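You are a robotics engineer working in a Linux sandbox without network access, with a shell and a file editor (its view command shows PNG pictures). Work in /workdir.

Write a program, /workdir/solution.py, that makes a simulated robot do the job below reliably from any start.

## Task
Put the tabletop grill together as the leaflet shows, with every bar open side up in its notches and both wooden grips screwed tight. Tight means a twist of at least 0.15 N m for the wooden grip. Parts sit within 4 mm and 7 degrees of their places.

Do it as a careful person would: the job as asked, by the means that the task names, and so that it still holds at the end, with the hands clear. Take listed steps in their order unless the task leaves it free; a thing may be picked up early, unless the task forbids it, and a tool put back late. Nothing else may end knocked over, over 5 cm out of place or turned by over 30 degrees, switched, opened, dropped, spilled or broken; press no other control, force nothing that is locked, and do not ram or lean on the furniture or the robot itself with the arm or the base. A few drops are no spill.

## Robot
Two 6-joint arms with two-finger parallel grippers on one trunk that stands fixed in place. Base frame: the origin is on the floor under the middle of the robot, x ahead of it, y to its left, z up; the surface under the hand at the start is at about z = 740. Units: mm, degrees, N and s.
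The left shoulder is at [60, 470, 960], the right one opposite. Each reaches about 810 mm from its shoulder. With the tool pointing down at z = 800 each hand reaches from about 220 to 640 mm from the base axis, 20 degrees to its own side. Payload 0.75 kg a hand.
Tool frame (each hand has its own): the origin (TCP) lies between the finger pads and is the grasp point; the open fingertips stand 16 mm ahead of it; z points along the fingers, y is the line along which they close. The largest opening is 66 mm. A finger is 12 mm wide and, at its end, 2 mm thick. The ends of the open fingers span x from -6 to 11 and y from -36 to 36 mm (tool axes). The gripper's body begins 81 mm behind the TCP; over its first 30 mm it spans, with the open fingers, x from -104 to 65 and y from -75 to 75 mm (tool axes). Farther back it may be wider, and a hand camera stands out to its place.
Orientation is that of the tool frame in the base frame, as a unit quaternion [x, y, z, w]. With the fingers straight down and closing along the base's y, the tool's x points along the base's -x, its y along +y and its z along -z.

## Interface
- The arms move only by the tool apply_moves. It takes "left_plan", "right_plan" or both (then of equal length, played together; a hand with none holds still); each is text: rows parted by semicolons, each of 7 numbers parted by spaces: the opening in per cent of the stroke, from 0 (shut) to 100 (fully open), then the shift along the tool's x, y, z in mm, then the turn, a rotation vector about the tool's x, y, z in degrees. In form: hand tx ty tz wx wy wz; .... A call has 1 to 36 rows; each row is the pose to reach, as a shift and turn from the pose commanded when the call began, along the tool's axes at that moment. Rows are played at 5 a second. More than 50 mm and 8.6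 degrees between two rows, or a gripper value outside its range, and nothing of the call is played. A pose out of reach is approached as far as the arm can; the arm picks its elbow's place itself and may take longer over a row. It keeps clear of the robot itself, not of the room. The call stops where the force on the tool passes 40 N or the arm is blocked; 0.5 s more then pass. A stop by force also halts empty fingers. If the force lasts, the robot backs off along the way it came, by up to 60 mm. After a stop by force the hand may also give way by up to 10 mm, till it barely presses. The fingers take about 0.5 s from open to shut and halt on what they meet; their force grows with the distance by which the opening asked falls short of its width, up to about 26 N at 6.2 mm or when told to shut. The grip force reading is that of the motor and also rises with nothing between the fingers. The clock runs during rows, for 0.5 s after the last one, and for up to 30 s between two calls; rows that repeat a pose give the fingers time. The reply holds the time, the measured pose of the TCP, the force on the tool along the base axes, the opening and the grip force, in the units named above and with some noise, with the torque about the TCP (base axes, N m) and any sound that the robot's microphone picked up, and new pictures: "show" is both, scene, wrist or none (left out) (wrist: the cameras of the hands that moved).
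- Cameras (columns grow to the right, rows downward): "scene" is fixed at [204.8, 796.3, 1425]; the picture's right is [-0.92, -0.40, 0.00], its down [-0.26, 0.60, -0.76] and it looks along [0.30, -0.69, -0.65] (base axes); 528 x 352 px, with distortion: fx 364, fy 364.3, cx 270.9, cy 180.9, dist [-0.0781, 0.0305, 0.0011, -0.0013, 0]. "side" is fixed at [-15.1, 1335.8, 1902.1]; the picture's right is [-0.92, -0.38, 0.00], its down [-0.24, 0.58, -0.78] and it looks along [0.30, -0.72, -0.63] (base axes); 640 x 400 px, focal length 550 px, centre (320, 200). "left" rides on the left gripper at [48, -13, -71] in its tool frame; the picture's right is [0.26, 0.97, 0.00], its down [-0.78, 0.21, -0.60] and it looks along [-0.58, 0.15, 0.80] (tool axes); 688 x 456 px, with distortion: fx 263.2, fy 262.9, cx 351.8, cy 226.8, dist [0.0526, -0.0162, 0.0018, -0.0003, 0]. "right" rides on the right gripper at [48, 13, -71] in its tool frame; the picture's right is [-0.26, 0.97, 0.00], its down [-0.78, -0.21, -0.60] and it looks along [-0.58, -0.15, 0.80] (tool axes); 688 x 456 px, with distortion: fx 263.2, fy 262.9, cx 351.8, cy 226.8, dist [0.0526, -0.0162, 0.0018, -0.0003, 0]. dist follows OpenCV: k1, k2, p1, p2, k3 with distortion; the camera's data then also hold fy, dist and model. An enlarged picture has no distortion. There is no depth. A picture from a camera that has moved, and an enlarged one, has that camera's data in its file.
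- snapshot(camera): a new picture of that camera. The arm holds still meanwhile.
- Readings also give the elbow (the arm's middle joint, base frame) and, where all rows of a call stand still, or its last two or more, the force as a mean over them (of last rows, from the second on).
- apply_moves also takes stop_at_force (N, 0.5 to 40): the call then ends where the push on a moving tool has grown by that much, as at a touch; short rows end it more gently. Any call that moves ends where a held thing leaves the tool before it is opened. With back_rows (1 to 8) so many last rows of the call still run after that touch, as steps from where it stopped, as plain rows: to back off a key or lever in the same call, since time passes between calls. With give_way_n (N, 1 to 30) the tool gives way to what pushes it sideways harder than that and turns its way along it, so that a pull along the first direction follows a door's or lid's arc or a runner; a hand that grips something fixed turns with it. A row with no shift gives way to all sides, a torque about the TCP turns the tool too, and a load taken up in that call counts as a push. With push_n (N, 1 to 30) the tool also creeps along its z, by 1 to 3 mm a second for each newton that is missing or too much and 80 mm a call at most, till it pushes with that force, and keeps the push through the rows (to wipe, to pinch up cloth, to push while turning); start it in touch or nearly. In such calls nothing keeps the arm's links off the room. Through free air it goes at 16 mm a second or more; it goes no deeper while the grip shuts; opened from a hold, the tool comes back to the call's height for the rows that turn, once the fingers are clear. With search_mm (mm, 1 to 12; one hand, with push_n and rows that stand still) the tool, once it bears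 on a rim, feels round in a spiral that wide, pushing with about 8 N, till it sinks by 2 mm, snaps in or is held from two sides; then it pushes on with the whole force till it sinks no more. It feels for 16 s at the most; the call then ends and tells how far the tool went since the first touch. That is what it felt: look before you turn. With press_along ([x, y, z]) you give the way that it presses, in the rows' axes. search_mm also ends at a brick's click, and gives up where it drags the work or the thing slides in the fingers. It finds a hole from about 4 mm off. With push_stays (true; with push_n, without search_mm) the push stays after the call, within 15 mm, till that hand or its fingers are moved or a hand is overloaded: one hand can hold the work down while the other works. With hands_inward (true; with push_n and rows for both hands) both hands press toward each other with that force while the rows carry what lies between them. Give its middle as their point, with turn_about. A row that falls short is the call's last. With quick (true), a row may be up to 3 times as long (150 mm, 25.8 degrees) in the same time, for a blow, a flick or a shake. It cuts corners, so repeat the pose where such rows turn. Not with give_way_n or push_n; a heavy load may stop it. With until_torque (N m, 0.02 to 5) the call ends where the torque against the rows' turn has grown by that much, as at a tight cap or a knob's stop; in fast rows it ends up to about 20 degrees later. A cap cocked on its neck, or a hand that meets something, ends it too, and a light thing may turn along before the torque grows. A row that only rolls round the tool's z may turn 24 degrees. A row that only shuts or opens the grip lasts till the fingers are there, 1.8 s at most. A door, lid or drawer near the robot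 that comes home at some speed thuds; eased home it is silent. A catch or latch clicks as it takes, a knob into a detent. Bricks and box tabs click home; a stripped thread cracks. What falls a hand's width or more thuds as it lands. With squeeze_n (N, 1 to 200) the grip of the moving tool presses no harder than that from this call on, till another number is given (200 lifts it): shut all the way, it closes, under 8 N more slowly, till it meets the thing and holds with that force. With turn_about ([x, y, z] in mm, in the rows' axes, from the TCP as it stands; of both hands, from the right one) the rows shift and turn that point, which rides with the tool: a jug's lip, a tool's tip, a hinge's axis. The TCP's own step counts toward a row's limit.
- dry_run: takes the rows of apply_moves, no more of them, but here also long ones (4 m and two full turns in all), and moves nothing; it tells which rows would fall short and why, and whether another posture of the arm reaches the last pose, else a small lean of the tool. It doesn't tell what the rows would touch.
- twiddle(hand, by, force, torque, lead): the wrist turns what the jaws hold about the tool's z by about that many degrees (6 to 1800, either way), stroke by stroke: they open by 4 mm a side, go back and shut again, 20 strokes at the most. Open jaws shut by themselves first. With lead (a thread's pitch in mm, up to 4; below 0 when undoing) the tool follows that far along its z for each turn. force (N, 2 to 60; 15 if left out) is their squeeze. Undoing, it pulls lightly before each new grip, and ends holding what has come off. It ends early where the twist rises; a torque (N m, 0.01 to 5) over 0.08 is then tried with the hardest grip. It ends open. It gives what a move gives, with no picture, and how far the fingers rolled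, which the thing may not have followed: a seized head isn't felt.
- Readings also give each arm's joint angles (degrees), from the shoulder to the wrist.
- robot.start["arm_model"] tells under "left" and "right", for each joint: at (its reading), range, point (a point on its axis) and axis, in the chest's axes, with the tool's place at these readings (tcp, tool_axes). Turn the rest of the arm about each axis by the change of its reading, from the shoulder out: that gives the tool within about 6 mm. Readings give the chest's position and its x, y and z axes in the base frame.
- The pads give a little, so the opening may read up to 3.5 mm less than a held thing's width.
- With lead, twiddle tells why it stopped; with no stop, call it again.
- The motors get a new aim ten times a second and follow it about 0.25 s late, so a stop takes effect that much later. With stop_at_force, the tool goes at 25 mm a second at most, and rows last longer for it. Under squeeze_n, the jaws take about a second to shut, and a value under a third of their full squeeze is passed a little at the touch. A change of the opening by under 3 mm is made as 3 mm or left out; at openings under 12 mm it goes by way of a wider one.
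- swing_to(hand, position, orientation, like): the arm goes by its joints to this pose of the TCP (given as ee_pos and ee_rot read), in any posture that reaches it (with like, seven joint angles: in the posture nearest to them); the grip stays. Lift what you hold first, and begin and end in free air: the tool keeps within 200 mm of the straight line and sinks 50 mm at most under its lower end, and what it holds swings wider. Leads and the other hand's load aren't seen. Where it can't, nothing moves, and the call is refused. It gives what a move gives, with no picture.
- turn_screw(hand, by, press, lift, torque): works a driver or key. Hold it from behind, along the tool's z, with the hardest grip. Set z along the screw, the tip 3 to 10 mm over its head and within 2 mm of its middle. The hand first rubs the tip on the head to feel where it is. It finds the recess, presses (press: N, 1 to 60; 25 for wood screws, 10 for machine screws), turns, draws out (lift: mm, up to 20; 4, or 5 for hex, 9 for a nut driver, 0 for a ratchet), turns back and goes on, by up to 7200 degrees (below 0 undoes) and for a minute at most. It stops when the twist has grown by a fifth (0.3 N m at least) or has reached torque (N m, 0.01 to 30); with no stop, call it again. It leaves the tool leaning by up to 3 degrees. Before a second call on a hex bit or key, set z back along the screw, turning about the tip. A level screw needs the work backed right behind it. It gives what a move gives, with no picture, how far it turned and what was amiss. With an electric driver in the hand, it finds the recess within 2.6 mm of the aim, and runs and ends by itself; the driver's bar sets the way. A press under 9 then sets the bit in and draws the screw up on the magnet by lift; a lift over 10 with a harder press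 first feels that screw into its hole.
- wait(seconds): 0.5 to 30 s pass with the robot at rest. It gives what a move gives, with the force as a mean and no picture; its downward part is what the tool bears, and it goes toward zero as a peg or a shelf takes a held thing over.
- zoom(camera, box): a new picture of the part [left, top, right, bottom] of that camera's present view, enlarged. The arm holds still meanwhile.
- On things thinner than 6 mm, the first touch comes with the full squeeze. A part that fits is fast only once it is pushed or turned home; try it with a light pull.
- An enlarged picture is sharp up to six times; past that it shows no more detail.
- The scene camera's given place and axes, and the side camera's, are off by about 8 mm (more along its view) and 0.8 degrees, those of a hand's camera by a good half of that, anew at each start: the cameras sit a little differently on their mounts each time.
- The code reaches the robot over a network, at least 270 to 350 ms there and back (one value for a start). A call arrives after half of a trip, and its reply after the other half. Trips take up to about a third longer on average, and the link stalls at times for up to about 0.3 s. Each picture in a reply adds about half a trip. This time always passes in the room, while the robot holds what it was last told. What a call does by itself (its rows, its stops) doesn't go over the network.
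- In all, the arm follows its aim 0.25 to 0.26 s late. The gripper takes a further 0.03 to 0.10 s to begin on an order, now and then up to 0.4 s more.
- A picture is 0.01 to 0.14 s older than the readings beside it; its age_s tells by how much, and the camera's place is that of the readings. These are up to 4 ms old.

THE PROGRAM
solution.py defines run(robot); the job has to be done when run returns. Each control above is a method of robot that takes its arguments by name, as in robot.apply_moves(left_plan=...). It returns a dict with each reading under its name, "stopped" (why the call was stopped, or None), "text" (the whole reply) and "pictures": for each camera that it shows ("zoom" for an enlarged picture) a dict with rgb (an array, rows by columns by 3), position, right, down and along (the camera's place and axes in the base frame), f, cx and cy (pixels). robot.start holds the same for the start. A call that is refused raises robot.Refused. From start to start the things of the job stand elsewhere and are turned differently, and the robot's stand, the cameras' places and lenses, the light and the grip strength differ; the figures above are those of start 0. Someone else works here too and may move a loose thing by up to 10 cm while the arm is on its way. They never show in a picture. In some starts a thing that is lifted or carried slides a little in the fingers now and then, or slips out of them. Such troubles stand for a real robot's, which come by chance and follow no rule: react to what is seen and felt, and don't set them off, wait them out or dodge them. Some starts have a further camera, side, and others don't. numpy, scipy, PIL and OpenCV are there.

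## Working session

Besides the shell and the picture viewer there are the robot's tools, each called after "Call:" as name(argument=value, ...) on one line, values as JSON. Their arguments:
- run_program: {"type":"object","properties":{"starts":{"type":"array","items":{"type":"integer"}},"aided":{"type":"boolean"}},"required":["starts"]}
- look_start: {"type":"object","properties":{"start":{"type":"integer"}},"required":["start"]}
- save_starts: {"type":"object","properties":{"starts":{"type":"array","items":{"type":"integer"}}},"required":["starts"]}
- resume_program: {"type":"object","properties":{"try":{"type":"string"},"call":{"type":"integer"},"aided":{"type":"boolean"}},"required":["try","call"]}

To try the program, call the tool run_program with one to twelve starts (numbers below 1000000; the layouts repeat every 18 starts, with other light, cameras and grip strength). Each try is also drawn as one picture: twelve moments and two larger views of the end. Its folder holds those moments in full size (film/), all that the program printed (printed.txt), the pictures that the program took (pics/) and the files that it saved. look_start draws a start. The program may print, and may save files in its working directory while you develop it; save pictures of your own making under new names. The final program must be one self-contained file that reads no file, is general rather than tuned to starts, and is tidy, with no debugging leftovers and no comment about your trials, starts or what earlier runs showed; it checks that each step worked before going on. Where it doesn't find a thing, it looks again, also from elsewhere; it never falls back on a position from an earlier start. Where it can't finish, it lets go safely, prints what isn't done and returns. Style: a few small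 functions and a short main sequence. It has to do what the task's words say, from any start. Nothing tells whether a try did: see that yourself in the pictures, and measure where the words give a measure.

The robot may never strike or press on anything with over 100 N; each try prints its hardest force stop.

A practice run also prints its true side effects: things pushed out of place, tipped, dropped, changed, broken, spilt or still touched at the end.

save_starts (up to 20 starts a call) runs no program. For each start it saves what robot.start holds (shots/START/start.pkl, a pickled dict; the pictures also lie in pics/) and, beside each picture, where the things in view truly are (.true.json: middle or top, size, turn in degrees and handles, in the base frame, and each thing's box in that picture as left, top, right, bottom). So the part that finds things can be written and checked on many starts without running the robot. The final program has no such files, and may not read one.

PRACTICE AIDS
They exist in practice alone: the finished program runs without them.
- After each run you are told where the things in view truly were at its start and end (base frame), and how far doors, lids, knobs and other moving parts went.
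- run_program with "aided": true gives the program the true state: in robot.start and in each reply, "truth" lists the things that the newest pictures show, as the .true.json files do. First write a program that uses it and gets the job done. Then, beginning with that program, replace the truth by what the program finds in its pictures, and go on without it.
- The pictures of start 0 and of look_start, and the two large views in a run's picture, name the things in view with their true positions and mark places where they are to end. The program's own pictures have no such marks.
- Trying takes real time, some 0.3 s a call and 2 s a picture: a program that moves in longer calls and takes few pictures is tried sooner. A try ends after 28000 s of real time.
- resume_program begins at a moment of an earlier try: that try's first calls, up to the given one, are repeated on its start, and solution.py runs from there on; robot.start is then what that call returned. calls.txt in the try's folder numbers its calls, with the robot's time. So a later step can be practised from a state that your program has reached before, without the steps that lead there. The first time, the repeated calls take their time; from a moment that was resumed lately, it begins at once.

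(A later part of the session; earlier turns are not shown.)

View /workdir/runs/047_start241/film.png

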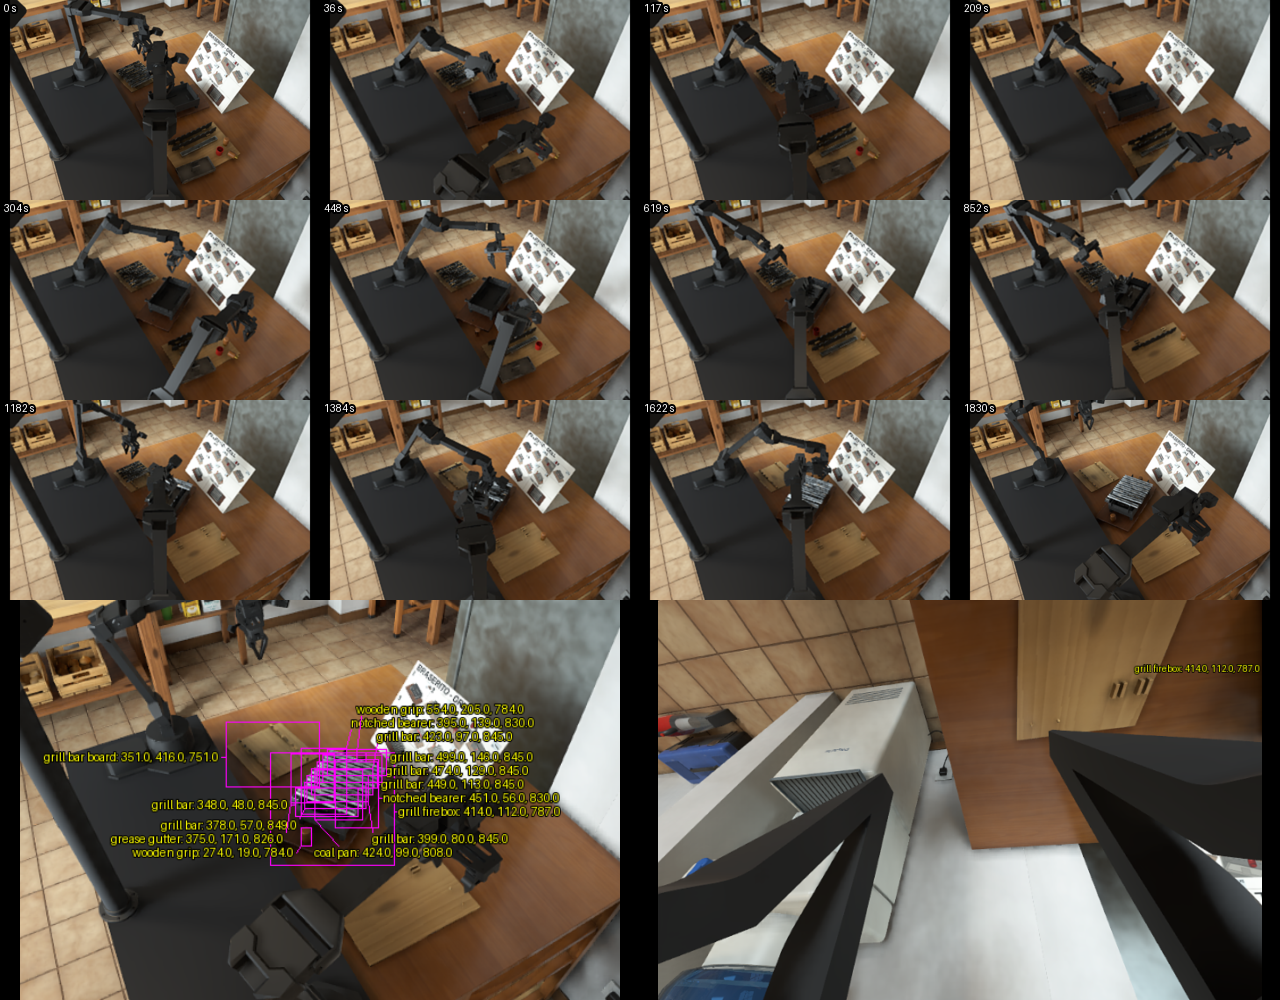

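```bash
cd /workdir && cat src/f_search.py && cat dev/lp.py && ls runs/047_start241/pics | tail -50 && tail -5 runs/047_start241/calls.txt | cut -c1-300
```

```text
# ---------------------------------------------------------------- searching

FAR = 650
SLACK, SEATED, ANYHOW = (0.1, 0.1, 0.1, 0.4, 0.4, 0.4), (1.5, 1.5, 1, 2, 2, 1), (6, 6, 4, 6, 6, 4)
LEVEL, FLAT = (0.02, 0.02, 2, 8, 8, 0.05), (0.7, 0.7, 4, 6, 6, 0.7)


class Relief:
    """The height of whatever stands on the table, on a grid of one millimetre."""

    def __init__(self, solids):
        self.maps = {0: np.full((1600, 1000), TABLE, np.float32)}
        for solid in sorted(solids, key=lambda solid: solid[:, 2].max()):
            cv2.fillConvexPoly(self.maps[0], cv2.convexHull(self.cells(solid)), solid[:, 2].max())

    @staticmethod
    def cells(points):
        return np.clip(points[..., :2] + (0.5, 800.5), 0, (999, 1599)).astype(np.int32)

    def room(self, points, margin=0):
        """How far each row of points could sink if all that stands there were wider by margin."""
        if margin not in self.maps:
            self.maps[margin] = cv2.dilate(self.maps[0], cv2.getStructuringElement(cv2.MORPH_ELLIPSE, (2 * margin + 1,) * 2))
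        cells = self.cells(points)
        return (points[..., 2] - self.maps[margin][cells[..., 1], cells[..., 0]]).min(-1)


def relief_of(things, solids=()):
    return Relief([carry(thing.pose, s) for thing in things if not thing.holder for s in thing.shape.solids] + list(solids))


def lowered(relief, shape, poses):
    """The poses at which a shape comes to rest when it is let down from the given ones."""
    return shift(z=-relief.room(carry(poses, shape.skin[::1 + len(shape.skin) // 60]))) @ poses


def settled(relief, shape, poses):
    """As lowered, but a long part also tips along its length until its middle lies lowest."""
    pitches = np.arange(-30, 31, 2) if shape.high[0] > 50 else np.zeros(1)
    points = carry(poses, shape.skin[::1 + len(shape.skin) // 200])
    pivots = shift(*carry(poses, shape.middle[None])[:, 0].T) @ turn("z", heading(poses))
    rooms, levers = relief.room(points[..., None, :]), carry(inv(pivots), points)[..., 0]
    sinks = np.array([(rooms - levers * np.tan(pitch * DEG)).min(1) - 0.02 * abs(pitch) for pitch in pitches])
    return shift(z=-sinks.max(0)) @ pivots @ turn("y", pitches[sinks.argmax(0)]) @ inv(pivots) @ poses


def settled_in_sight(relief, shape, poses, eye):
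    """Resting poses whose middles stay about on the lines of sight to those of the given ones."""
    for _ in range(2):
        before, after = (carry(T, shape.middle[None])[:, 0] for T in (poses, settled(relief, shape, poses)))
        poses = shift(*((eye - before) * ((after - before) / (eye - before))[:, 2:]).T) @ poses
    return settled(relief, shape, poses)


def edge_scores(picture, shape, poses, blur):
    """A rough match of many poses: it takes all edges that face the camera as seen."""
    some = slice(500 if shape.smooth.mean() > 0.5 else 200)
    ray = -(poses[:, None, :3, 3] @ poses[:, :3, :3]) - shape.points[some]
    a, b = (ray * shape.n1[some]).sum(2), (ray * shape.n2[some]).sum(2)
    facing = np.where(shape.smooth[some], a * b < 0, np.maximum(a, b) >= 0)
    points = carry(poses, shape.points[some])
    normals = picture.normals(points, shape.along[some] @ np.swapaxes(poses[:, :3, :3], 1, 2))
    return picture.rate(picture.project(points), normals * facing[..., None], blur) / (facing.mean(1) + 1e-3)


def edges_of(world, view, thing, *but):
    """The points and directions of a thing's edges that a view should show, in the camera's axes."""
    pose = world.relative(view, thing)[0]
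    shown = visible(view.picture, thing.shape, pose, world.screens(view, thing, *but))
    return carry(pose, thing.shape.points[shown]), thing.shape.along[shown] @ pose[:3, :3].T


def unexplained(world, view, *but):
    """The view's picture without the edges of the things that are known."""
    edges = [edges_of(world, view, thing, *but) for thing in world.known(*but)]
    points = [np.zeros((0, 3))] + [points + step * along for points, along in edges for step in (-1.5, 0, 1.5)]
    return view.picture.without(view.picture.project(np.concatenate(points)))


def borrows(world, thing, views):
    """Whether most of the edges that speak for a thing belong to other things."""
    rates = np.zeros(2)
    for view in views:
        points, along = edges_of(world, view, thing)
        for k, picture in enumerate((view.picture, unexplained(world, view, thing)) if len(points) else ()):
            rates[k] += picture.rate(picture.project(points)[None], picture.normals(points, along)[None], 1)[0]
    return rates[1] < 0.45 * rates[0]


def promise(picture, kind, poses):
    """How much the colour inside a thing at each pose suits it, that round it does not, and edges run along a long part."""
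    middle, half = kind.core.mean(0), np.ptp(kind.core, axis=0) / 2 + 12 + kind.shape.radius / 6
    rim, core = middle + half * np.delete(block((-1, 0, 1), (-1, 0, 1), [0]), 4, 0), carry(poses, kind.core)
    contrast = picture.tint(core, kind.tint) - 0.5 * picture.tint(carry(poses, rim), kind.tint)
    if not kind.grasps or kind.spins is ALL_ROUND:
        return contrast
    return contrast + 2 * picture.rate(picture.project(core), picture.normals(core, poses[:, None, :3, 0]), 7)


def starting_poses(world, view, kind, relief, area):
    """Resting poses within an area (x, y, radius) at which the picture looks roughly like a kind of thing."""
    picture, back, middle, radius = view.picture, inv(camera_of(view)), kind.core.mean(0), kind.shape.radius
    x, y = grid(*(c + np.arange(-area[2], area[2], 3 + radius / 40) for c in area[:2]))
    spots = np.column_stack([x, y, middle[2] - relief.room(np.column_stack([x, y, 0 * x])[:, None])])[(x > 185) & (x < 850)]
    probes = [[0, 0, 0]] if radius < 150 else circle(0, 0, 0, 20, 6)
    spots = spots[picture.tint(carry(back, spots[:, None] + probes), kind.tint) > (0.05 if radius < 150 else -0.3)]
    spots = spots[unhidden(picture, carry(back, spots), world.screens(view))]
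    if kind.grasps:
        spots = spots[(spots[:, 0] > world.table[:, 0].min() - 10) & (Relief(world.barriers).room(spots[:, None]) > 0)]
    yaws = np.arange(0, 360, max(3.6, 400 / radius))
    turns = np.concatenate([turn("z", yaws[yaws < 360 / (len(kind.spins) if stance[2, 2] > 0.9 else 1)]) @ stance
                            for stance in kind.stances]) @ shift(*-middle)
    poses = [turns[:0]]
    for level in (spots[:, 2] < TABLE + middle[2] + 20, spots[:, 2] >= TABLE + middle[2] + 20):
        if level.any():
            tints = np.array([promise(picture, kind, back @ shift(*spots[level].T) @ T) for T in turns])
            j, i = np.unravel_index(np.argsort(-(tints + 0.2 * RANDOM.random(tints.shape)).ravel())[:3000], tints.shape)
            poses.append(shift(*spots[level][i].T) @ turns[j])
    return np.concatenate(poses)


def guesses(world, view, kind, area):
    """A few unlike resting poses that suit the picture's colours and unexplained edges best."""
    picture, back, shape = unexplained(world, view), inv(camera_of(view)), kind.shape
    relief = relief_of(world.known() if kind.grasps else [])
    poses, found = starting_poses(world, view._replace(picture=picture), kind, relief, area), []
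    scale = picture.focal[0] / norm(carry(back, np.array([[*area[:2], TABLE]])))
    for size in (3, 2, 1, 1) if len(poses) else ():
        poses = np.concatenate([settled_in_sight(relief, shape, some, inv(back)[:3, 3]) for some in batches(poses)])
        scores = np.concatenate([edge_scores(picture, shape, some, np.ceil(size * scale * 2.5) / 2) for some in batches(back @ poses)])
        found = distinct(poses, scores * (1 + picture.tint(carry(back @ poses, kind.core), kind.tint)), shape, 8 * size, 12 / size)
        pivots = np.repeat([pose @ shift(*shape.middle) for _, pose in found], 60, 0)
        steps = RANDOM.normal(size=(4, len(pivots))) * size * (np.arange(len(pivots)) % 60 > 0)
        places = shift(*pivots[:, :3, 3].T)
        poses = shift(*steps[:2] * 0.7) @ places @ turn("z", steps[2] * 50 / shape.radius) @ inv(places) @ pivots
        poses = poses @ shift(steps[3] * shape.high[0] / 25) @ shift(*-shape.middle)
    return found[:3]


def distinct(poses, scores, shape, count, apart):
    """The best poses with their scores, leaving out those close to a better one."""
    ends = carry(poses, np.array([shape.middle, shape.high]))
    scores, found = scores.copy(), []
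    while len(found) < count and scores.max() > -9:
        best = scores.argmax()
        found.append((scores[best], poses[best]))
        scores[norm(ends - ends[best], axis=2).max(1) < apart] = -9
    return found


def shows_much(world, view, thing):
    pose = world.relative(view, thing)[0]
    return norm(pose[:3, 3]) < FAR and len(edges_of(world, view, thing)[0]) > 0.35 * len(thing.shape.seen_from(inv(pose)[:3, 3]))


def confirm(world, thing, pose, spread, views, needed):
    """Places a thing and refines its pose in the views; returns the evidence for it, if so many of them bear it out.
    Close views count most. A pose that is unusual, or in the air, counts less."""
    world.put(thing, pose, spread)
    marks, kind = [], thing.kind
    for view in views:
        fit = shows_much(world, view, thing) and world.fit(view, thing, SLACK)
        if fit:
            tint = view.picture.tint(carry(fit.pose, kind.core)[None], kind.tint)[0]
            marks.append((fit.count, fit.quality, tint, view.picture.focal[0] / norm(fit.pose[:3, 3])))
            if fit.quality > 0.8 * kind.least:
                world.learn(view, thing, fit)
    count, quality, tint, scale = np.reshape(marks, (-1, 4)).T
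    if (quality > kind.least).sum() < needed or tint.mean() < 0 or count @ (quality - kind.least) < 0 or overlaps(world, thing):
        return 0
    evidence = (count * scale / scale.mean()) @ (quality - 0.8 * kind.least)
    points = carry(thing.pose, thing.shape.skin)
    if kind.grasps and (points[:, 2].min() < TABLE - 8 or borrows(world, thing, views)):
        return 0
    if not kind.grasps or spread is SEATED:
        return evidence
    floats = relief_of(world.known(thing)).room(points, 2) > 3
    return evidence * 0.9 ** sum([spread is ANYHOW, pose[2, 2] < 0.8, floats, floats])


def overlaps(world, thing):
    """Whether a thing would take the room of another of its own sort, part or board. The pan has room for others."""
    points = carry(thing.pose, thing.shape.skin[::10])
    for other in world.known(thing):
        own = carry(inv(other.where()), points)
        alike = bool(other.kind.grasps) == bool(thing.kind.grasps) and other.kind is not COAL_PAN
        if alike and ((own > other.shape.low) & (own < other.shape.high)).all(1).mean() > 0.15:
            return True
    return False


def hunt(world, thing, trials, views, needed=1, least=0):
    """Settles on the best of the trials, each a pose, its spread and the view to begin with. True if one suits."""
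    thing.pose = None
    before = world.save()
    best = (least, before)
    for pose, spread, first in trials:
        evidence = confirm(world, thing, pose, spread, [first] + [view for view in views if view is not first], needed)
        if evidence > best[0]:
            best = (evidence, world.save())
        world.restore(before)
    world.restore(best[1])
    return thing.pose is not None


def lies_flat(relief, shape, poses):
    """Whether all that is under a shape is level with its underside."""
    points = carry(poses, shape.skin[::1 + len(shape.skin) // 60])
    points[..., 2] = points[..., 2].min(-1, keepdims=True)
    return abs(relief.room(points[..., None, :])).max(-1) < 1.5


def leeway(relief, kind, pose):
    """How far the true pose may be from a guess at which a thing rests."""
    return LEVEL if not kind.grasps else FLAT if lies_flat(relief, kind.shape, pose) else ANYHOW


def trials_in(world, views, kind, area):
    relief = relief_of(world.known())
    found = [(score, pose, view) for view in views for score, pose in guesses(world, view, kind, area)]
    found.sort(key=lambda guess: -guess[0])
    return [(pose, leeway(relief, kind, pose), view) for score, pose, view in found
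            if score > (0.6 if kind.grasps else 0.35) * found[0][0]]


def leaning(world, views, kind, area):
    """Trials for a long part, which may lean on anything: lines in space along which all views show unexplained edges,
    refined by a random search."""
    if len(views) < 2 or not kind.grasps or kind.shape.high[0] < 86:
        return []
    shape, relief, count = kind.shape, obstacles(world), 600 * area[2] + 30000
    eyes = [(unexplained(world, view), inv(camera_of(view))) for view in views]
    scales = [picture.focal[0] / norm(carry(back, np.array([[*area[:2], TABLE + 50]]))) for picture, back in eyes]
    x, y = (RANDOM.uniform(c - area[2], c + area[2], count) for c in area[:2])
    poses = shift(x, y, TABLE + RANDOM.uniform(2, 125, count)) @ turn("z", RANDOM.uniform(0, 180, count))
    poses = poses @ turn("y", RANDOM.normal(0, 9, count))
    axis = carry(poses, block(np.linspace(-0.95, 0.95, 12) * shape.high[0], [0], [0]))
    rests = (x > world.table[:, 0].min() + 10) & (relief.room(axis) > 0) & (relief.room(axis, 10) < 20)
    poses, scores = poses[rests], 1
    for (picture, back), scale in zip(eyes, scales):
        points = carry(back, axis[rests])
        normals = picture.normals(points, (back @ poses)[:, None, :3, 0])
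        scores = scores * (0.02 + picture.rate(picture.project(points), normals, np.ceil(6 * scale)).clip(0))
    found = distinct(poses, scores, shape, 100, 35)
    for size in (3, 2.5, 2, 1.6, 1.3, 1, 0.8, 0.6):
        poses = np.repeat([pose for _, pose in found], 3000 // len(found), 0)
        poses = poses @ frame(RANDOM.normal(size=(len(poses), 6)) * size * (3 * size ** 2 + 3, 1.2, 1.2, 8, 1.6, 1.6))
        rates = [edge_scores(picture, shape, back @ poses @ shift(*-shape.middle), np.ceil(size * scale * 2.5) / 2)
                 for (picture, back), scale in zip(eyes, scales)]
        found = distinct(poses, np.prod(np.clip(rates, 0.02, 1), 0), shape, 5 * size ** 2 + 8, 40)
    return [(pose @ shift(*-shape.middle), ANYHOW, views[-1]) for _, pose in found]


def best_fit(world, view, thing):
    """A known thing's fit in a view. A board that a wide view shows much better some way off has been pushed there."""
    fit = norm(world.relative(view, thing)[0][:3, 3]) < FAR and world.fit(view, thing, SLACK)
    wide = view.picture.focal[0] < 1.3 * view.arm.sample.focal[0]
    if fit and wide and not thing.kind.grasps and fit.count > 120 and fit.quality < 0.65:
        pushed = world.fit(view, thing, LEVEL)
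        if pushed and pushed.count > 120 and pushed.quality > max(0.62, fit.quality + 0.17):
            world.loosen(thing, LEVEL)
            return pushed
    return fit


def observe(world, view, things=None):
    """Refines the known things that a view shows, and returns those that it bears out."""
    matched = []
    for thing in things or world.known():
        fit = best_fit(world, view, thing)
        if fit and fit.count > 25 and fit.quality > thing.kind.least:
            world.learn(view, thing, fit, (2, 2, 2, 3, 3, 2) if thing.kind.grasps else (0, 0, 1, 3, 3, 0))
            matched.append(thing)
            thing.misses = 0
        elif fit and fit.count > 60 and shows_much(world, view, thing):
            thing.misses += 1
    return matched


import glob,sys
run,a,b=sys.argv[1],float(sys.argv[2]),float(sys.argv[3])
L=[l.split() for l in open(f'/workdir/runs/{run}/calls.txt')]
P=[l for l in L if l[-1] in('snapshot','zoom')]
F=sorted([f for f in glob.glob(f'/workdir/runs/{run}/pics/*.png') if not f.split('/')[-1].startswith('000')],key=lambda f:int(f.split('/')[-1].split('_')[0]))
print(' '.join(f"{f.split('/')[-1][:-4]}@{l[0]}/{float(l[1]):.0f}s" for f,l in zip(F,P) if a<float(l[1])<b))
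760_zoom.json
760_zoom.png
765_zoom.json
765_zoom.png
778_left.json
778_left.png
780_zoom.json
780_zoom.png
783_left.json
783_left.png
793_left.json
793_left.png
799_zoom.json
799_zoom.png
802_zoom.json
802_zoom.png
807_zoom.json
807_zoom.png
819_left.json
819_left.png
821_zoom.json
821_zoom.png
824_zoom.json
824_zoom.png
827_zoom.json
827_zoom.png
831_left.json
831_left.png
841_left.json
841_left.png
844_zoom.json
844_zoom.png
888_left.json
888_left.png
890_zoom.json
890_zoom.png
893_right.json
893_right.png
903_right.json
903_right.png
907_zoom.json
907_zoom.png
954_right.json
954_right.png
956_zoom.json
956_zoom.png
959_zoom.json
959_zoom.png
963_zoom.json
963_zoom.png
906 1815.5 s wait
907 1815.9 s zoom
908 1821.5 s apply_moves
909 1826.8 s apply_moves
910 1829.5 s apply_moves
```

```bash
cd /workdir && python3 dev/lp.py 047_start241 1550 1900 && cd runs/047_start241/pics && python3 /workdir/dev/mont.py 2 1 956_zoom.png 959_zoom.png 963_zoom.png 907_zoom.png; ls -la /workdir/pics/m.png; cat /workdir/dev/mont.py
```

```text
844_zoom@791/1556s 888_left@834/1658s 890_zoom@836/1660s 893_right@839/1667s 903_right@849/1685s 907_zoom@853/1692s 954_right@898/1801s 956_zoom@900/1803s 959_zoom@903/1809s 963_zoom@907/1816s
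-rw-r--r-- 1 agent agent 1537616 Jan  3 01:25 /workdir/pics/m.png
import sys
from PIL import Image
a=sys.argv[1:]; cols=int(a[0]); sc=float(a[1]); rot=False
if a[2]=='r': rot=True; a=a[1:]
ims=[Image.open(f).convert('RGB') for f in a[2:]]
W=int(max(i.size[0] for i in ims)*sc); H=int(max(i.size[1] for i in ims)*sc)
m=Image.new('RGB',(W*cols,H*((len(ims)+cols-1)//cols)))
for k,i in enumerate(ims):
    if rot: i=i.rotate(180)
    m.paste(i.resize((int(i.size[0]*sc),int(i.size[1]*sc)),Image.LANCZOS),((k%cols)*W,(k//cols)*H))
m.save('/workdir/pics/m.png')
```

```bash
cd /workdir && cat src/d_world.py && cat src/c_vision.py
```

```text
# ---------------------------------------------------------------- what is known of arms and things

FINGERS = finger_shape()
OPEN, FULL_SQUEEZE = 66.0, 200


@functools.lru_cache(None)
def gripper_shape(width, solids=None):
    return Shape(gripper_solids(width)[:solids], spacing=50)


def variance(spread):
    return np.diag(np.square(np.array(spread, float)))


class Arm:
    """An arm's readings and errors: offsets of its six joints, of its base and of its camera."""

    def __init__(self, name, start):
        self.name, self.side = name, 1 if name == "right" else -1
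        self.errors, self.slot, self.mount = np.zeros(18), None, camera_mount(self.side)
        self.aim, self.sense, self.trim, self.opening, self.held = None, np.zeros(6), np.zeros(6), OPEN, None
        self.adrift, self.squeeze = False, FULL_SQUEEZE
        self.sample = Picture(start["pictures"][name])
        self.cast = self.colour_cast()
        self.read(start)
        self.bias = (self.given_tool(start["pictures"][name]) - forward(self.side, self.q))[:3, 3]

    def colour_cast(self):
        """The fingers serve as a grey card."""
        spots = np.concatenate(mirrored([np.linspace((4, 34, 4), (12, 44, -32), 20)], 1))
        colour = np.median(self.sample.at(self.sample.log, self.sample.project(carry(inv(self.mount), spots))[None])[0], 0)
        return colour - colour.mean()

    def read(self, reply):
        """The joint readings are coarse, so the finer reading of the tool's place sharpens them."""
        q = np.delete(reply[self.name + "_joint angles"], 2)
        tcp = forward(self.side, q)[:3, 3]
        J = (adjoint(shift(*-tcp)) @ jacobian(self.side, q))[3:]
        self.q = q + np.linalg.pinv(J) @ (reply[self.name + "_ee_pos"] - tcp)
        self.width, self.torque = reply[self.name + "_grip_width"], reply[self.name + "_torque"]

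    def given_tool(self, data):
        axes = Rotation.from_matrix(np.column_stack([data["right"], data["down"], data["along"]]))
        return frame([*axes.as_rotvec() / DEG, *data["position"]]) @ inv(self.mount)

    def base(self):
        return shift(*shoulder(self.side)) @ frame(self.errors[6:12]) @ shift(*-shoulder(self.side))

    def tool(self, q=None):
        """Where the tool truly is at these joint readings."""
        return self.base() @ forward(self.side, (self.q if q is None else q) + self.errors[:6])

    def joints(self, tool):
        """The joint readings at which the tool truly is at this pose."""
        return inverse(self.side, inv(self.base()) @ tool) - self.errors[:6]

    def lens(self):
        return self.mount @ frame(self.errors[12:])

    def tool_slopes(self, q):
        return np.hstack([jacobian(self.side, q + self.errors[:6]), adjoint(shift(*shoulder(self.side))), np.zeros((6, 6))])

    def first_doubt(self):
        """The hand may be turned by some degrees against its reading, but is shifted by some millimetres only."""
        doubt = variance([1.2, 0.8, 0.8, 2.5, 2, 2.5, 0.15, 0.15, 0.05, 2, 2, 1.2, 0.5, 0.5, 0.5, 4, 4, 8])
        middle = shift(400, -100 * self.side, 800)
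        G = (adjoint(inv(middle)) @ self.tool_slopes(inverse(self.side, middle @ turn("y", 180))))[3:]
        return inv(inv(doubt) + G.T @ G / 5 ** 2)


class Thing:
    """pose is in the base frame, in the tool's axes while an arm holds the thing, and None while it is lost.
    tight counts how often in a row a grip was felt to be tight."""

    def __init__(self, kind):
        self.kind, self.pose, self.holder, self.grasp, self.slot, self.tight = kind, None, None, None, None, 0
        self.last, self.source, self.failures, self.misses = (450, 0), None, 0, 0

    @property
    def shape(self):
        return self.kind.shape

    def where(self):
        return self.holder.tool() @ self.pose if self.holder else self.pose

    def bears(self, poses):
        return (abs(inv(self.pose) @ poses)[..., :2, 3] < self.shape.high[:2]).all(-1)

    def lose(self):
        if self.pose is not None:
            self.last = tuple(self.where()[:2, 3])
        if self.holder:
            self.holder.held = None
        self.pose, self.holder, self.tight = None, None, 0


View = collections.namedtuple("View", "picture arm q width")


def camera_of(view):
    return view.arm.tool(view.q) @ view.arm.lens()


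class World:
    """A Kalman filter over the errors of both arms and the poses of all things."""

    def __init__(self, robot, arms, things):
        self.robot, self.arms, self.things, self.barriers, self.table = robot, arms, things, [], None
        self.box, self.board, self.rack = things[:3]
        self.tries = collections.Counter()
        ends = np.cumsum([18] * len(arms) + [6] * len(things))
        for member, first, end in zip(arms + things, [0, *ends], ends):
            member.slot = slice(first, end)
        self.doubt = np.eye(ends[-1])
        for arm in arms:
            self.doubt[arm.slot, arm.slot] = arm.first_doubt()

    def known(self, *but):
        return [thing for thing in self.things if thing.pose is not None and thing not in but]

    def riders(self, board):
        """The parts that stand on a board, or in the firebox."""
        parts = [thing for thing in self.known() if thing.kind.grasps and not thing.holder and not board.kind.grasps]
        return [part for part in parts if board.bears(part.pose)]

    def other(self, arm):
        return self.arms[arm is self.arms[0]]

    def save(self):
        return self.doubt.copy(), [arm.errors.copy() for arm in self.arms], [thing.pose for thing in self.things]

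    def restore(self, saved):
        self.doubt = saved[0].copy()
        for arm, errors in zip(self.arms, saved[1]):
            arm.errors = errors.copy()
        for thing, pose in zip(self.things, saved[2]):
            thing.pose = pose

    def put(self, thing, pose, spread):
        """Starts anew on a thing's pose; spread is along the base's axes, or the tool's for a held thing."""
        thing.pose, thing.misses = pose, 0
        self.doubt[thing.slot] = self.doubt[:, thing.slot] = 0
        self.doubt[thing.slot, thing.slot] = self.own_axes(thing, spread)

    def loosen(self, thing, spread):
        """Allows that a thing has moved, together with what stands on it."""
        G = np.zeros((len(self.doubt), 6))
        for other in [thing] + self.riders(thing):
            G[other.slot] = adjoint(inv(other.pose) @ thing.pose)
        self.doubt += G @ self.own_axes(thing, spread) @ G.T

    def drift(self, arm, travelled):
        """An arm's errors are not quite the same in another posture."""
        joints = slice(arm.slot.start, arm.slot.start + 6)
        self.doubt[joints, joints] += variance([0.03, 0.04, 0.04, 0.1, 0.1, 0.1]) * min(1, travelled.max() / 40)

    def own_axes(self, thing, spread):
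        middle = carry(thing.pose, thing.shape.middle[None])[0]
        A = adjoint(inv(thing.pose) @ shift(*middle))
        return A @ variance(spread) @ A.T

    def relative(self, view, thing):
        """A thing's pose in a view, and how it depends on all unknowns."""
        camera, G = camera_of(view), np.zeros((6, len(self.doubt)))
        place = view.arm.tool(view.q) @ thing.pose if thing.holder is view.arm else thing.where()
        A = adjoint(inv(place))
        G[:, thing.slot] = np.eye(6)
        G[:, view.arm.slot][:, 12:] = -A @ adjoint(camera)
        if thing.holder is not view.arm:
            G[:, view.arm.slot] -= A @ view.arm.tool_slopes(view.q)
            if thing.holder:
                G[:, thing.holder.slot] += A @ thing.holder.tool_slopes(thing.holder.q)
        return inv(camera) @ place, G

    def screens(self, view, *but):
        """Whatever may stand between the camera and a thing."""
        back = inv(camera_of(view))
        hands = [(gripper_shape(round(view.width), 2), inv(view.arm.lens()), 1.0)]
        hands += [(gripper_shape(round(arm.width)), back @ arm.tool(), 3.0) for arm in self.arms if arm is not view.arm]
        return hands + [(other.shape, back @ other.where(), -0.3) for other in self.known(*but)]

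    def fit(self, view, thing, spread):
        pose, G = self.relative(view, thing)
        doubt = G @ self.doubt @ G.T + self.own_axes(thing, spread)
        return align(view.picture, thing.shape, pose, doubt, self.screens(view, thing))

    def learn(self, view, thing, fit, spread=None):
        """Takes a fit in. One that contradicts what was known shows that the thing has moved by up to spread."""
        H, noise, total = fit.information, self.own_axes(thing, (0.05, 0.05, 0.05, 0.2, 0.2, 0.2)), 0
        pose, G = self.relative(view, thing)
        gap = step_of(inv(pose) @ fit.pose)
        if spread and gap @ solve(np.eye(6) + H @ (G @ self.doubt @ G.T + noise), H @ gap) > 20:
            self.loosen(thing, spread)
        for _ in range(3):
            gain = self.doubt @ G.T @ inv(np.eye(6) + H @ (G @ self.doubt @ G.T + noise))
            change = gain @ (fit.pull + H @ (gap + (G * total).sum(1))) - total
            total = total + change
            for arm in self.arms:
                arm.errors += change[arm.slot]
            for other in self.known():
                other.pose = other.pose @ frame(change[other.slot])
            shrink = gain @ H @ G @ self.doubt
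            pose, G = self.relative(view, thing)
            gap = step_of(inv(pose) @ fit.pose)
        self.doubt -= (shrink + shrink.T) / 2

    def learn_mount(self, arm, pictures):
        """The fingers alone stay sharp in the mean of an arm's pictures."""
        picture = copy.copy(pictures[0])
        picture.log = np.log(np.mean([np.exp(p.log) for p in pictures], 0))
        mount = slice(arm.slot.start + 12, arm.slot.stop)
        A = adjoint(arm.mount)
        fit = max((align(picture, FINGERS, inv(arm.mount @ shift(z=z)), A @ self.doubt[mount, mount] @ A.T)
                   for z in (-8, 0, 8)), key=lambda fit: fit.quality)
        arm.errors[12:] = step_of(inv(fit.pose @ arm.mount))
        self.doubt[mount, mount] = variance((0.25, 0.25, 0.25, 0.35, 0.35, 0.4))
        return fit.quality > 0.65


# ---------------------------------------------------------------- pictures

class Picture:
    """A hand camera's picture without distortion or colour cast. Poses given to it are in the camera's axes."""

    def __init__(self, data, cast=0):
        rgb, size = data["rgb"], data["rgb"].shape[1::-1]
        lens = np.array([[data["f"], 0, data["cx"]], [0, data.get("fy", data["f"]), data["cy"]], [0, 0, 1]])
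        if "dist" in data:
            straight = cv2.getOptimalNewCameraMatrix(lens, np.array(data["dist"]), size, 0)[0]
            rgb, lens = cv2.undistort(rgb, lens, np.array(data["dist"]), None, straight), straight
        self.rgb, self.size, self.focal, self.centre = rgb, np.array(size), lens.diagonal()[:2], lens[:2, 2]
        self.log, self.blind = cv2.GaussianBlur(np.log(rgb.astype(np.float32) + 20) - cast, (0, 0), 0.8), 0

    def project(self, points):
        return self.focal * points[..., :2] / np.maximum(points[..., 2:], 1) + self.centre

    def shows(self, points, border=4):
        pixels = self.project(points)
        return (points[..., 2] > 20) & (pixels > border).all(-1) & (pixels < self.size - 1 - border).all(-1)

    def at(self, image, pixels, border=cv2.BORDER_CONSTANT):
        """Reads an image at a table of pixels."""
        parts = np.array_split(pixels.astype(np.float32), 1 + len(pixels) // 30000)
        return np.concatenate([cv2.remap(image, part, None, cv2.INTER_LINEAR, borderMode=border) for part in parts])

    def normals(self, points, along):
        tangent = unit(self.project(points + 0.1 * along) - self.project(points))
        return tangent[..., ::-1] * (-1, 1)

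    @functools.lru_cache(24)
    def field(self, blur):
        """How clearly an edge runs through each pixel, as a vector at twice the angle of its normal."""
        if blur:
            return cv2.GaussianBlur(self.field(0), (0, 0), blur)
        gx, gy = (cv2.Sobel(self.log, cv2.CV_32F, *order) / 4 for order in ((1, 0), (0, 1)))
        doubled = np.dstack([(gx * gx - gy * gy).sum(2), (2 * gx * gy).sum(2)]) * (1 - self.blind)
        return unit(doubled) * np.clip((np.sqrt(norm(doubled, axis=2, keepdims=True)) - 0.03) / 0.2, 0, 1)

    def without(self, pixels):
        """A copy that is blind to the edges at these pixels."""
        picture, mask = copy.copy(self), np.zeros(self.size[::-1], np.uint8)
        mask[tuple(np.round(pixels).astype(int).clip(0, self.size - 1).T[::-1])] = 1
        picture.blind = cv2.dilate(mask, np.ones((5, 5), np.uint8))[..., None]
        return picture

    def rate(self, pixels, normals, blur):
        """For each row of pixels, how well the picture's edges agree with the given normals."""
        doubled = np.stack([normals[..., 0] ** 2 - normals[..., 1] ** 2, 2 * normals.prod(-1)], -1)
        return (self.at(self.field(blur), pixels) * doubled.astype(np.float32)).sum(-1).mean(-1)

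    def tint(self, points, weights):
        """How well the colours at each row of points suit a thing, from -1 to 1."""
        colours = self.at(self.log, self.project(points))
        return (np.clip(colours @ weights[:3] + weights[3], -1, 1) * self.shows(points)).mean(-1)

    def nearest_edges(self, pixels, normals, reach):
        """How far along its normal each pixel's nearest edge lies, and how clear it is (0 to 1)."""
        steps = np.arange(-reach - 2, reach + 3)
        across = pixels[:, None] + normals[:, None] * steps[:, None]
        profile = np.mean([self.at(self.log, across + t * normals[:, None, ::-1] * (1, -1), cv2.BORDER_REPLICATE)
                           for t in (-3, -1.5, 0, 1.5, 3)], 0)
        slope = norm(profile[:, 2:] - profile[:, :-2], axis=2)
        peaks = (slope[:, 1:-1] >= slope[:, :-2]) & (slope[:, 1:-1] > slope[:, 2:])
        best = (np.minimum(slope[:, 1:-1], 0.3) * peaks * np.exp(-2 * (steps[2:-2] / reach) ** 2)).argmax(1)
        rows = np.arange(len(best))
        a, b, c = (slope[rows, best + k] for k in range(3))
        offset = steps[2:-2][best] + np.clip(0.5 * (a - c) / (a - 2 * b + c - 1e-9), -0.5, 0.5)
        return offset, np.clip((b - 0.025) / 0.1, 0, 1) * peaks[rows, best]

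    def slopes(self, pose, points):
        """How the pixels of a shape's points move with a small step of the shape."""
        moved = carry(pose @ frame(1e-3 * np.eye(6)), points)
        return np.moveaxis(self.project(moved) - self.project(carry(pose, points)), 0, -1) * 1e3


def unhidden(picture, points, screens):
    """Indices of the points that the picture shows; screens are (shape, pose, margin) that may hide them."""
    shown = np.flatnonzero(picture.shows(points))
    for screen, place, margin in screens:
        own, eye = carry(inv(place), points[shown]), inv(place)[:3, 3]
        near = np.flatnonzero(norm(np.cross(unit(own - eye), screen.middle - eye), axis=1) < screen.radius + margin)
        if len(near):
            shown = np.delete(shown, near[screen.hides(own[near], eye, margin)])
    return shown


def visible(picture, shape, pose, screens):
    shown = shape.seen_from(inv(pose)[:3, 3])
    return shown[unhidden(picture, carry(pose, shape.points[shown]), screens)]


def sweep(picture, shape, shown, pose, doubt):
    """Tries many poses drawn with the covariance doubt, then ever closer round the best ones."""
    shown = shown[:160]
    points, root = carry(pose, shape.points[shown]), np.linalg.cholesky(doubt)
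    pixels, normals = picture.project(points), picture.normals(points, shape.along[shown] @ pose[:3, :3].T)
    moves = (picture.slopes(pose, shape.points[shown]) @ root).astype(np.float32)
    spread = np.sqrt((moves ** 2).sum((1, 2)).mean())
    draws, scale = np.zeros((1, 6)), 1.3
    while scale * spread > 0.5:
        blur = np.clip(np.round(scale * spread / 3) / 2, 0.5, 4)
        children = np.repeat(draws, (int(min(3000, 300 * spread)) if len(draws) == 1 else 750) // len(draws), 0)
        draws = np.concatenate([draws, children + scale * RANDOM.normal(size=children.shape)])
        shifted = pixels + (draws.astype(np.float32) @ moves.reshape(-1, 6).T).reshape(len(draws), -1, 2)
        score = picture.rate(shifted, normals, blur)
        score -= 0.006 * abs(score.max()) * (draws ** 2).sum(1)
        draws, scale = draws[np.argsort(-score)[:25]], scale * 0.45
    return pose @ frame(root @ draws[0]), norm(moves @ draws[0], axis=1).mean()


def align(picture, shape, pose, doubt, screens=()):
    """Fits a shape's edges near a pose; None where too little of it shows."""
    start, prior, moved = pose, inv(doubt), np.inf
    for share in (1, 0.15, 0):
        if moved > 2:
            shown = visible(picture, shape, pose, screens)
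        if len(shown) < 12:
            return None
        if share and moved > 8:
            pose, moved = sweep(picture, shape, shown, pose, share * doubt)
    for reach in (4, 3, 3):
        points = carry(pose, shape.points[shown])
        normals = picture.normals(points, shape.along[shown] @ pose[:3, :3].T)
        offset, clarity = picture.nearest_edges(picture.project(points), normals, reach)
        J = np.einsum("ni,nij->nj", normals, picture.slopes(pose, shape.points[shown]))
        scale = picture.focal[0] / points[:, 2]
        trust, step = clarity * np.minimum(1, 0.6 * scale) / (6 + scale ** 2), np.zeros(6)
        for _ in range(3):
            weight = trust / (1 + ((offset - J @ step) / (0.4 * reach)) ** 2) ** 2
            information, pull = J.T @ (J * weight[:, None]), J.T @ (weight * offset)
            step = solve(information + prior, pull - prior @ step_of(inv(start) @ pose))
        pose = pose @ frame(step)
    met = clarity * (abs(offset - J @ step) < 1 + 0.15 * scale)
    return Fit(pose, met.mean(), len(shown), information, pull - information @ step)
```

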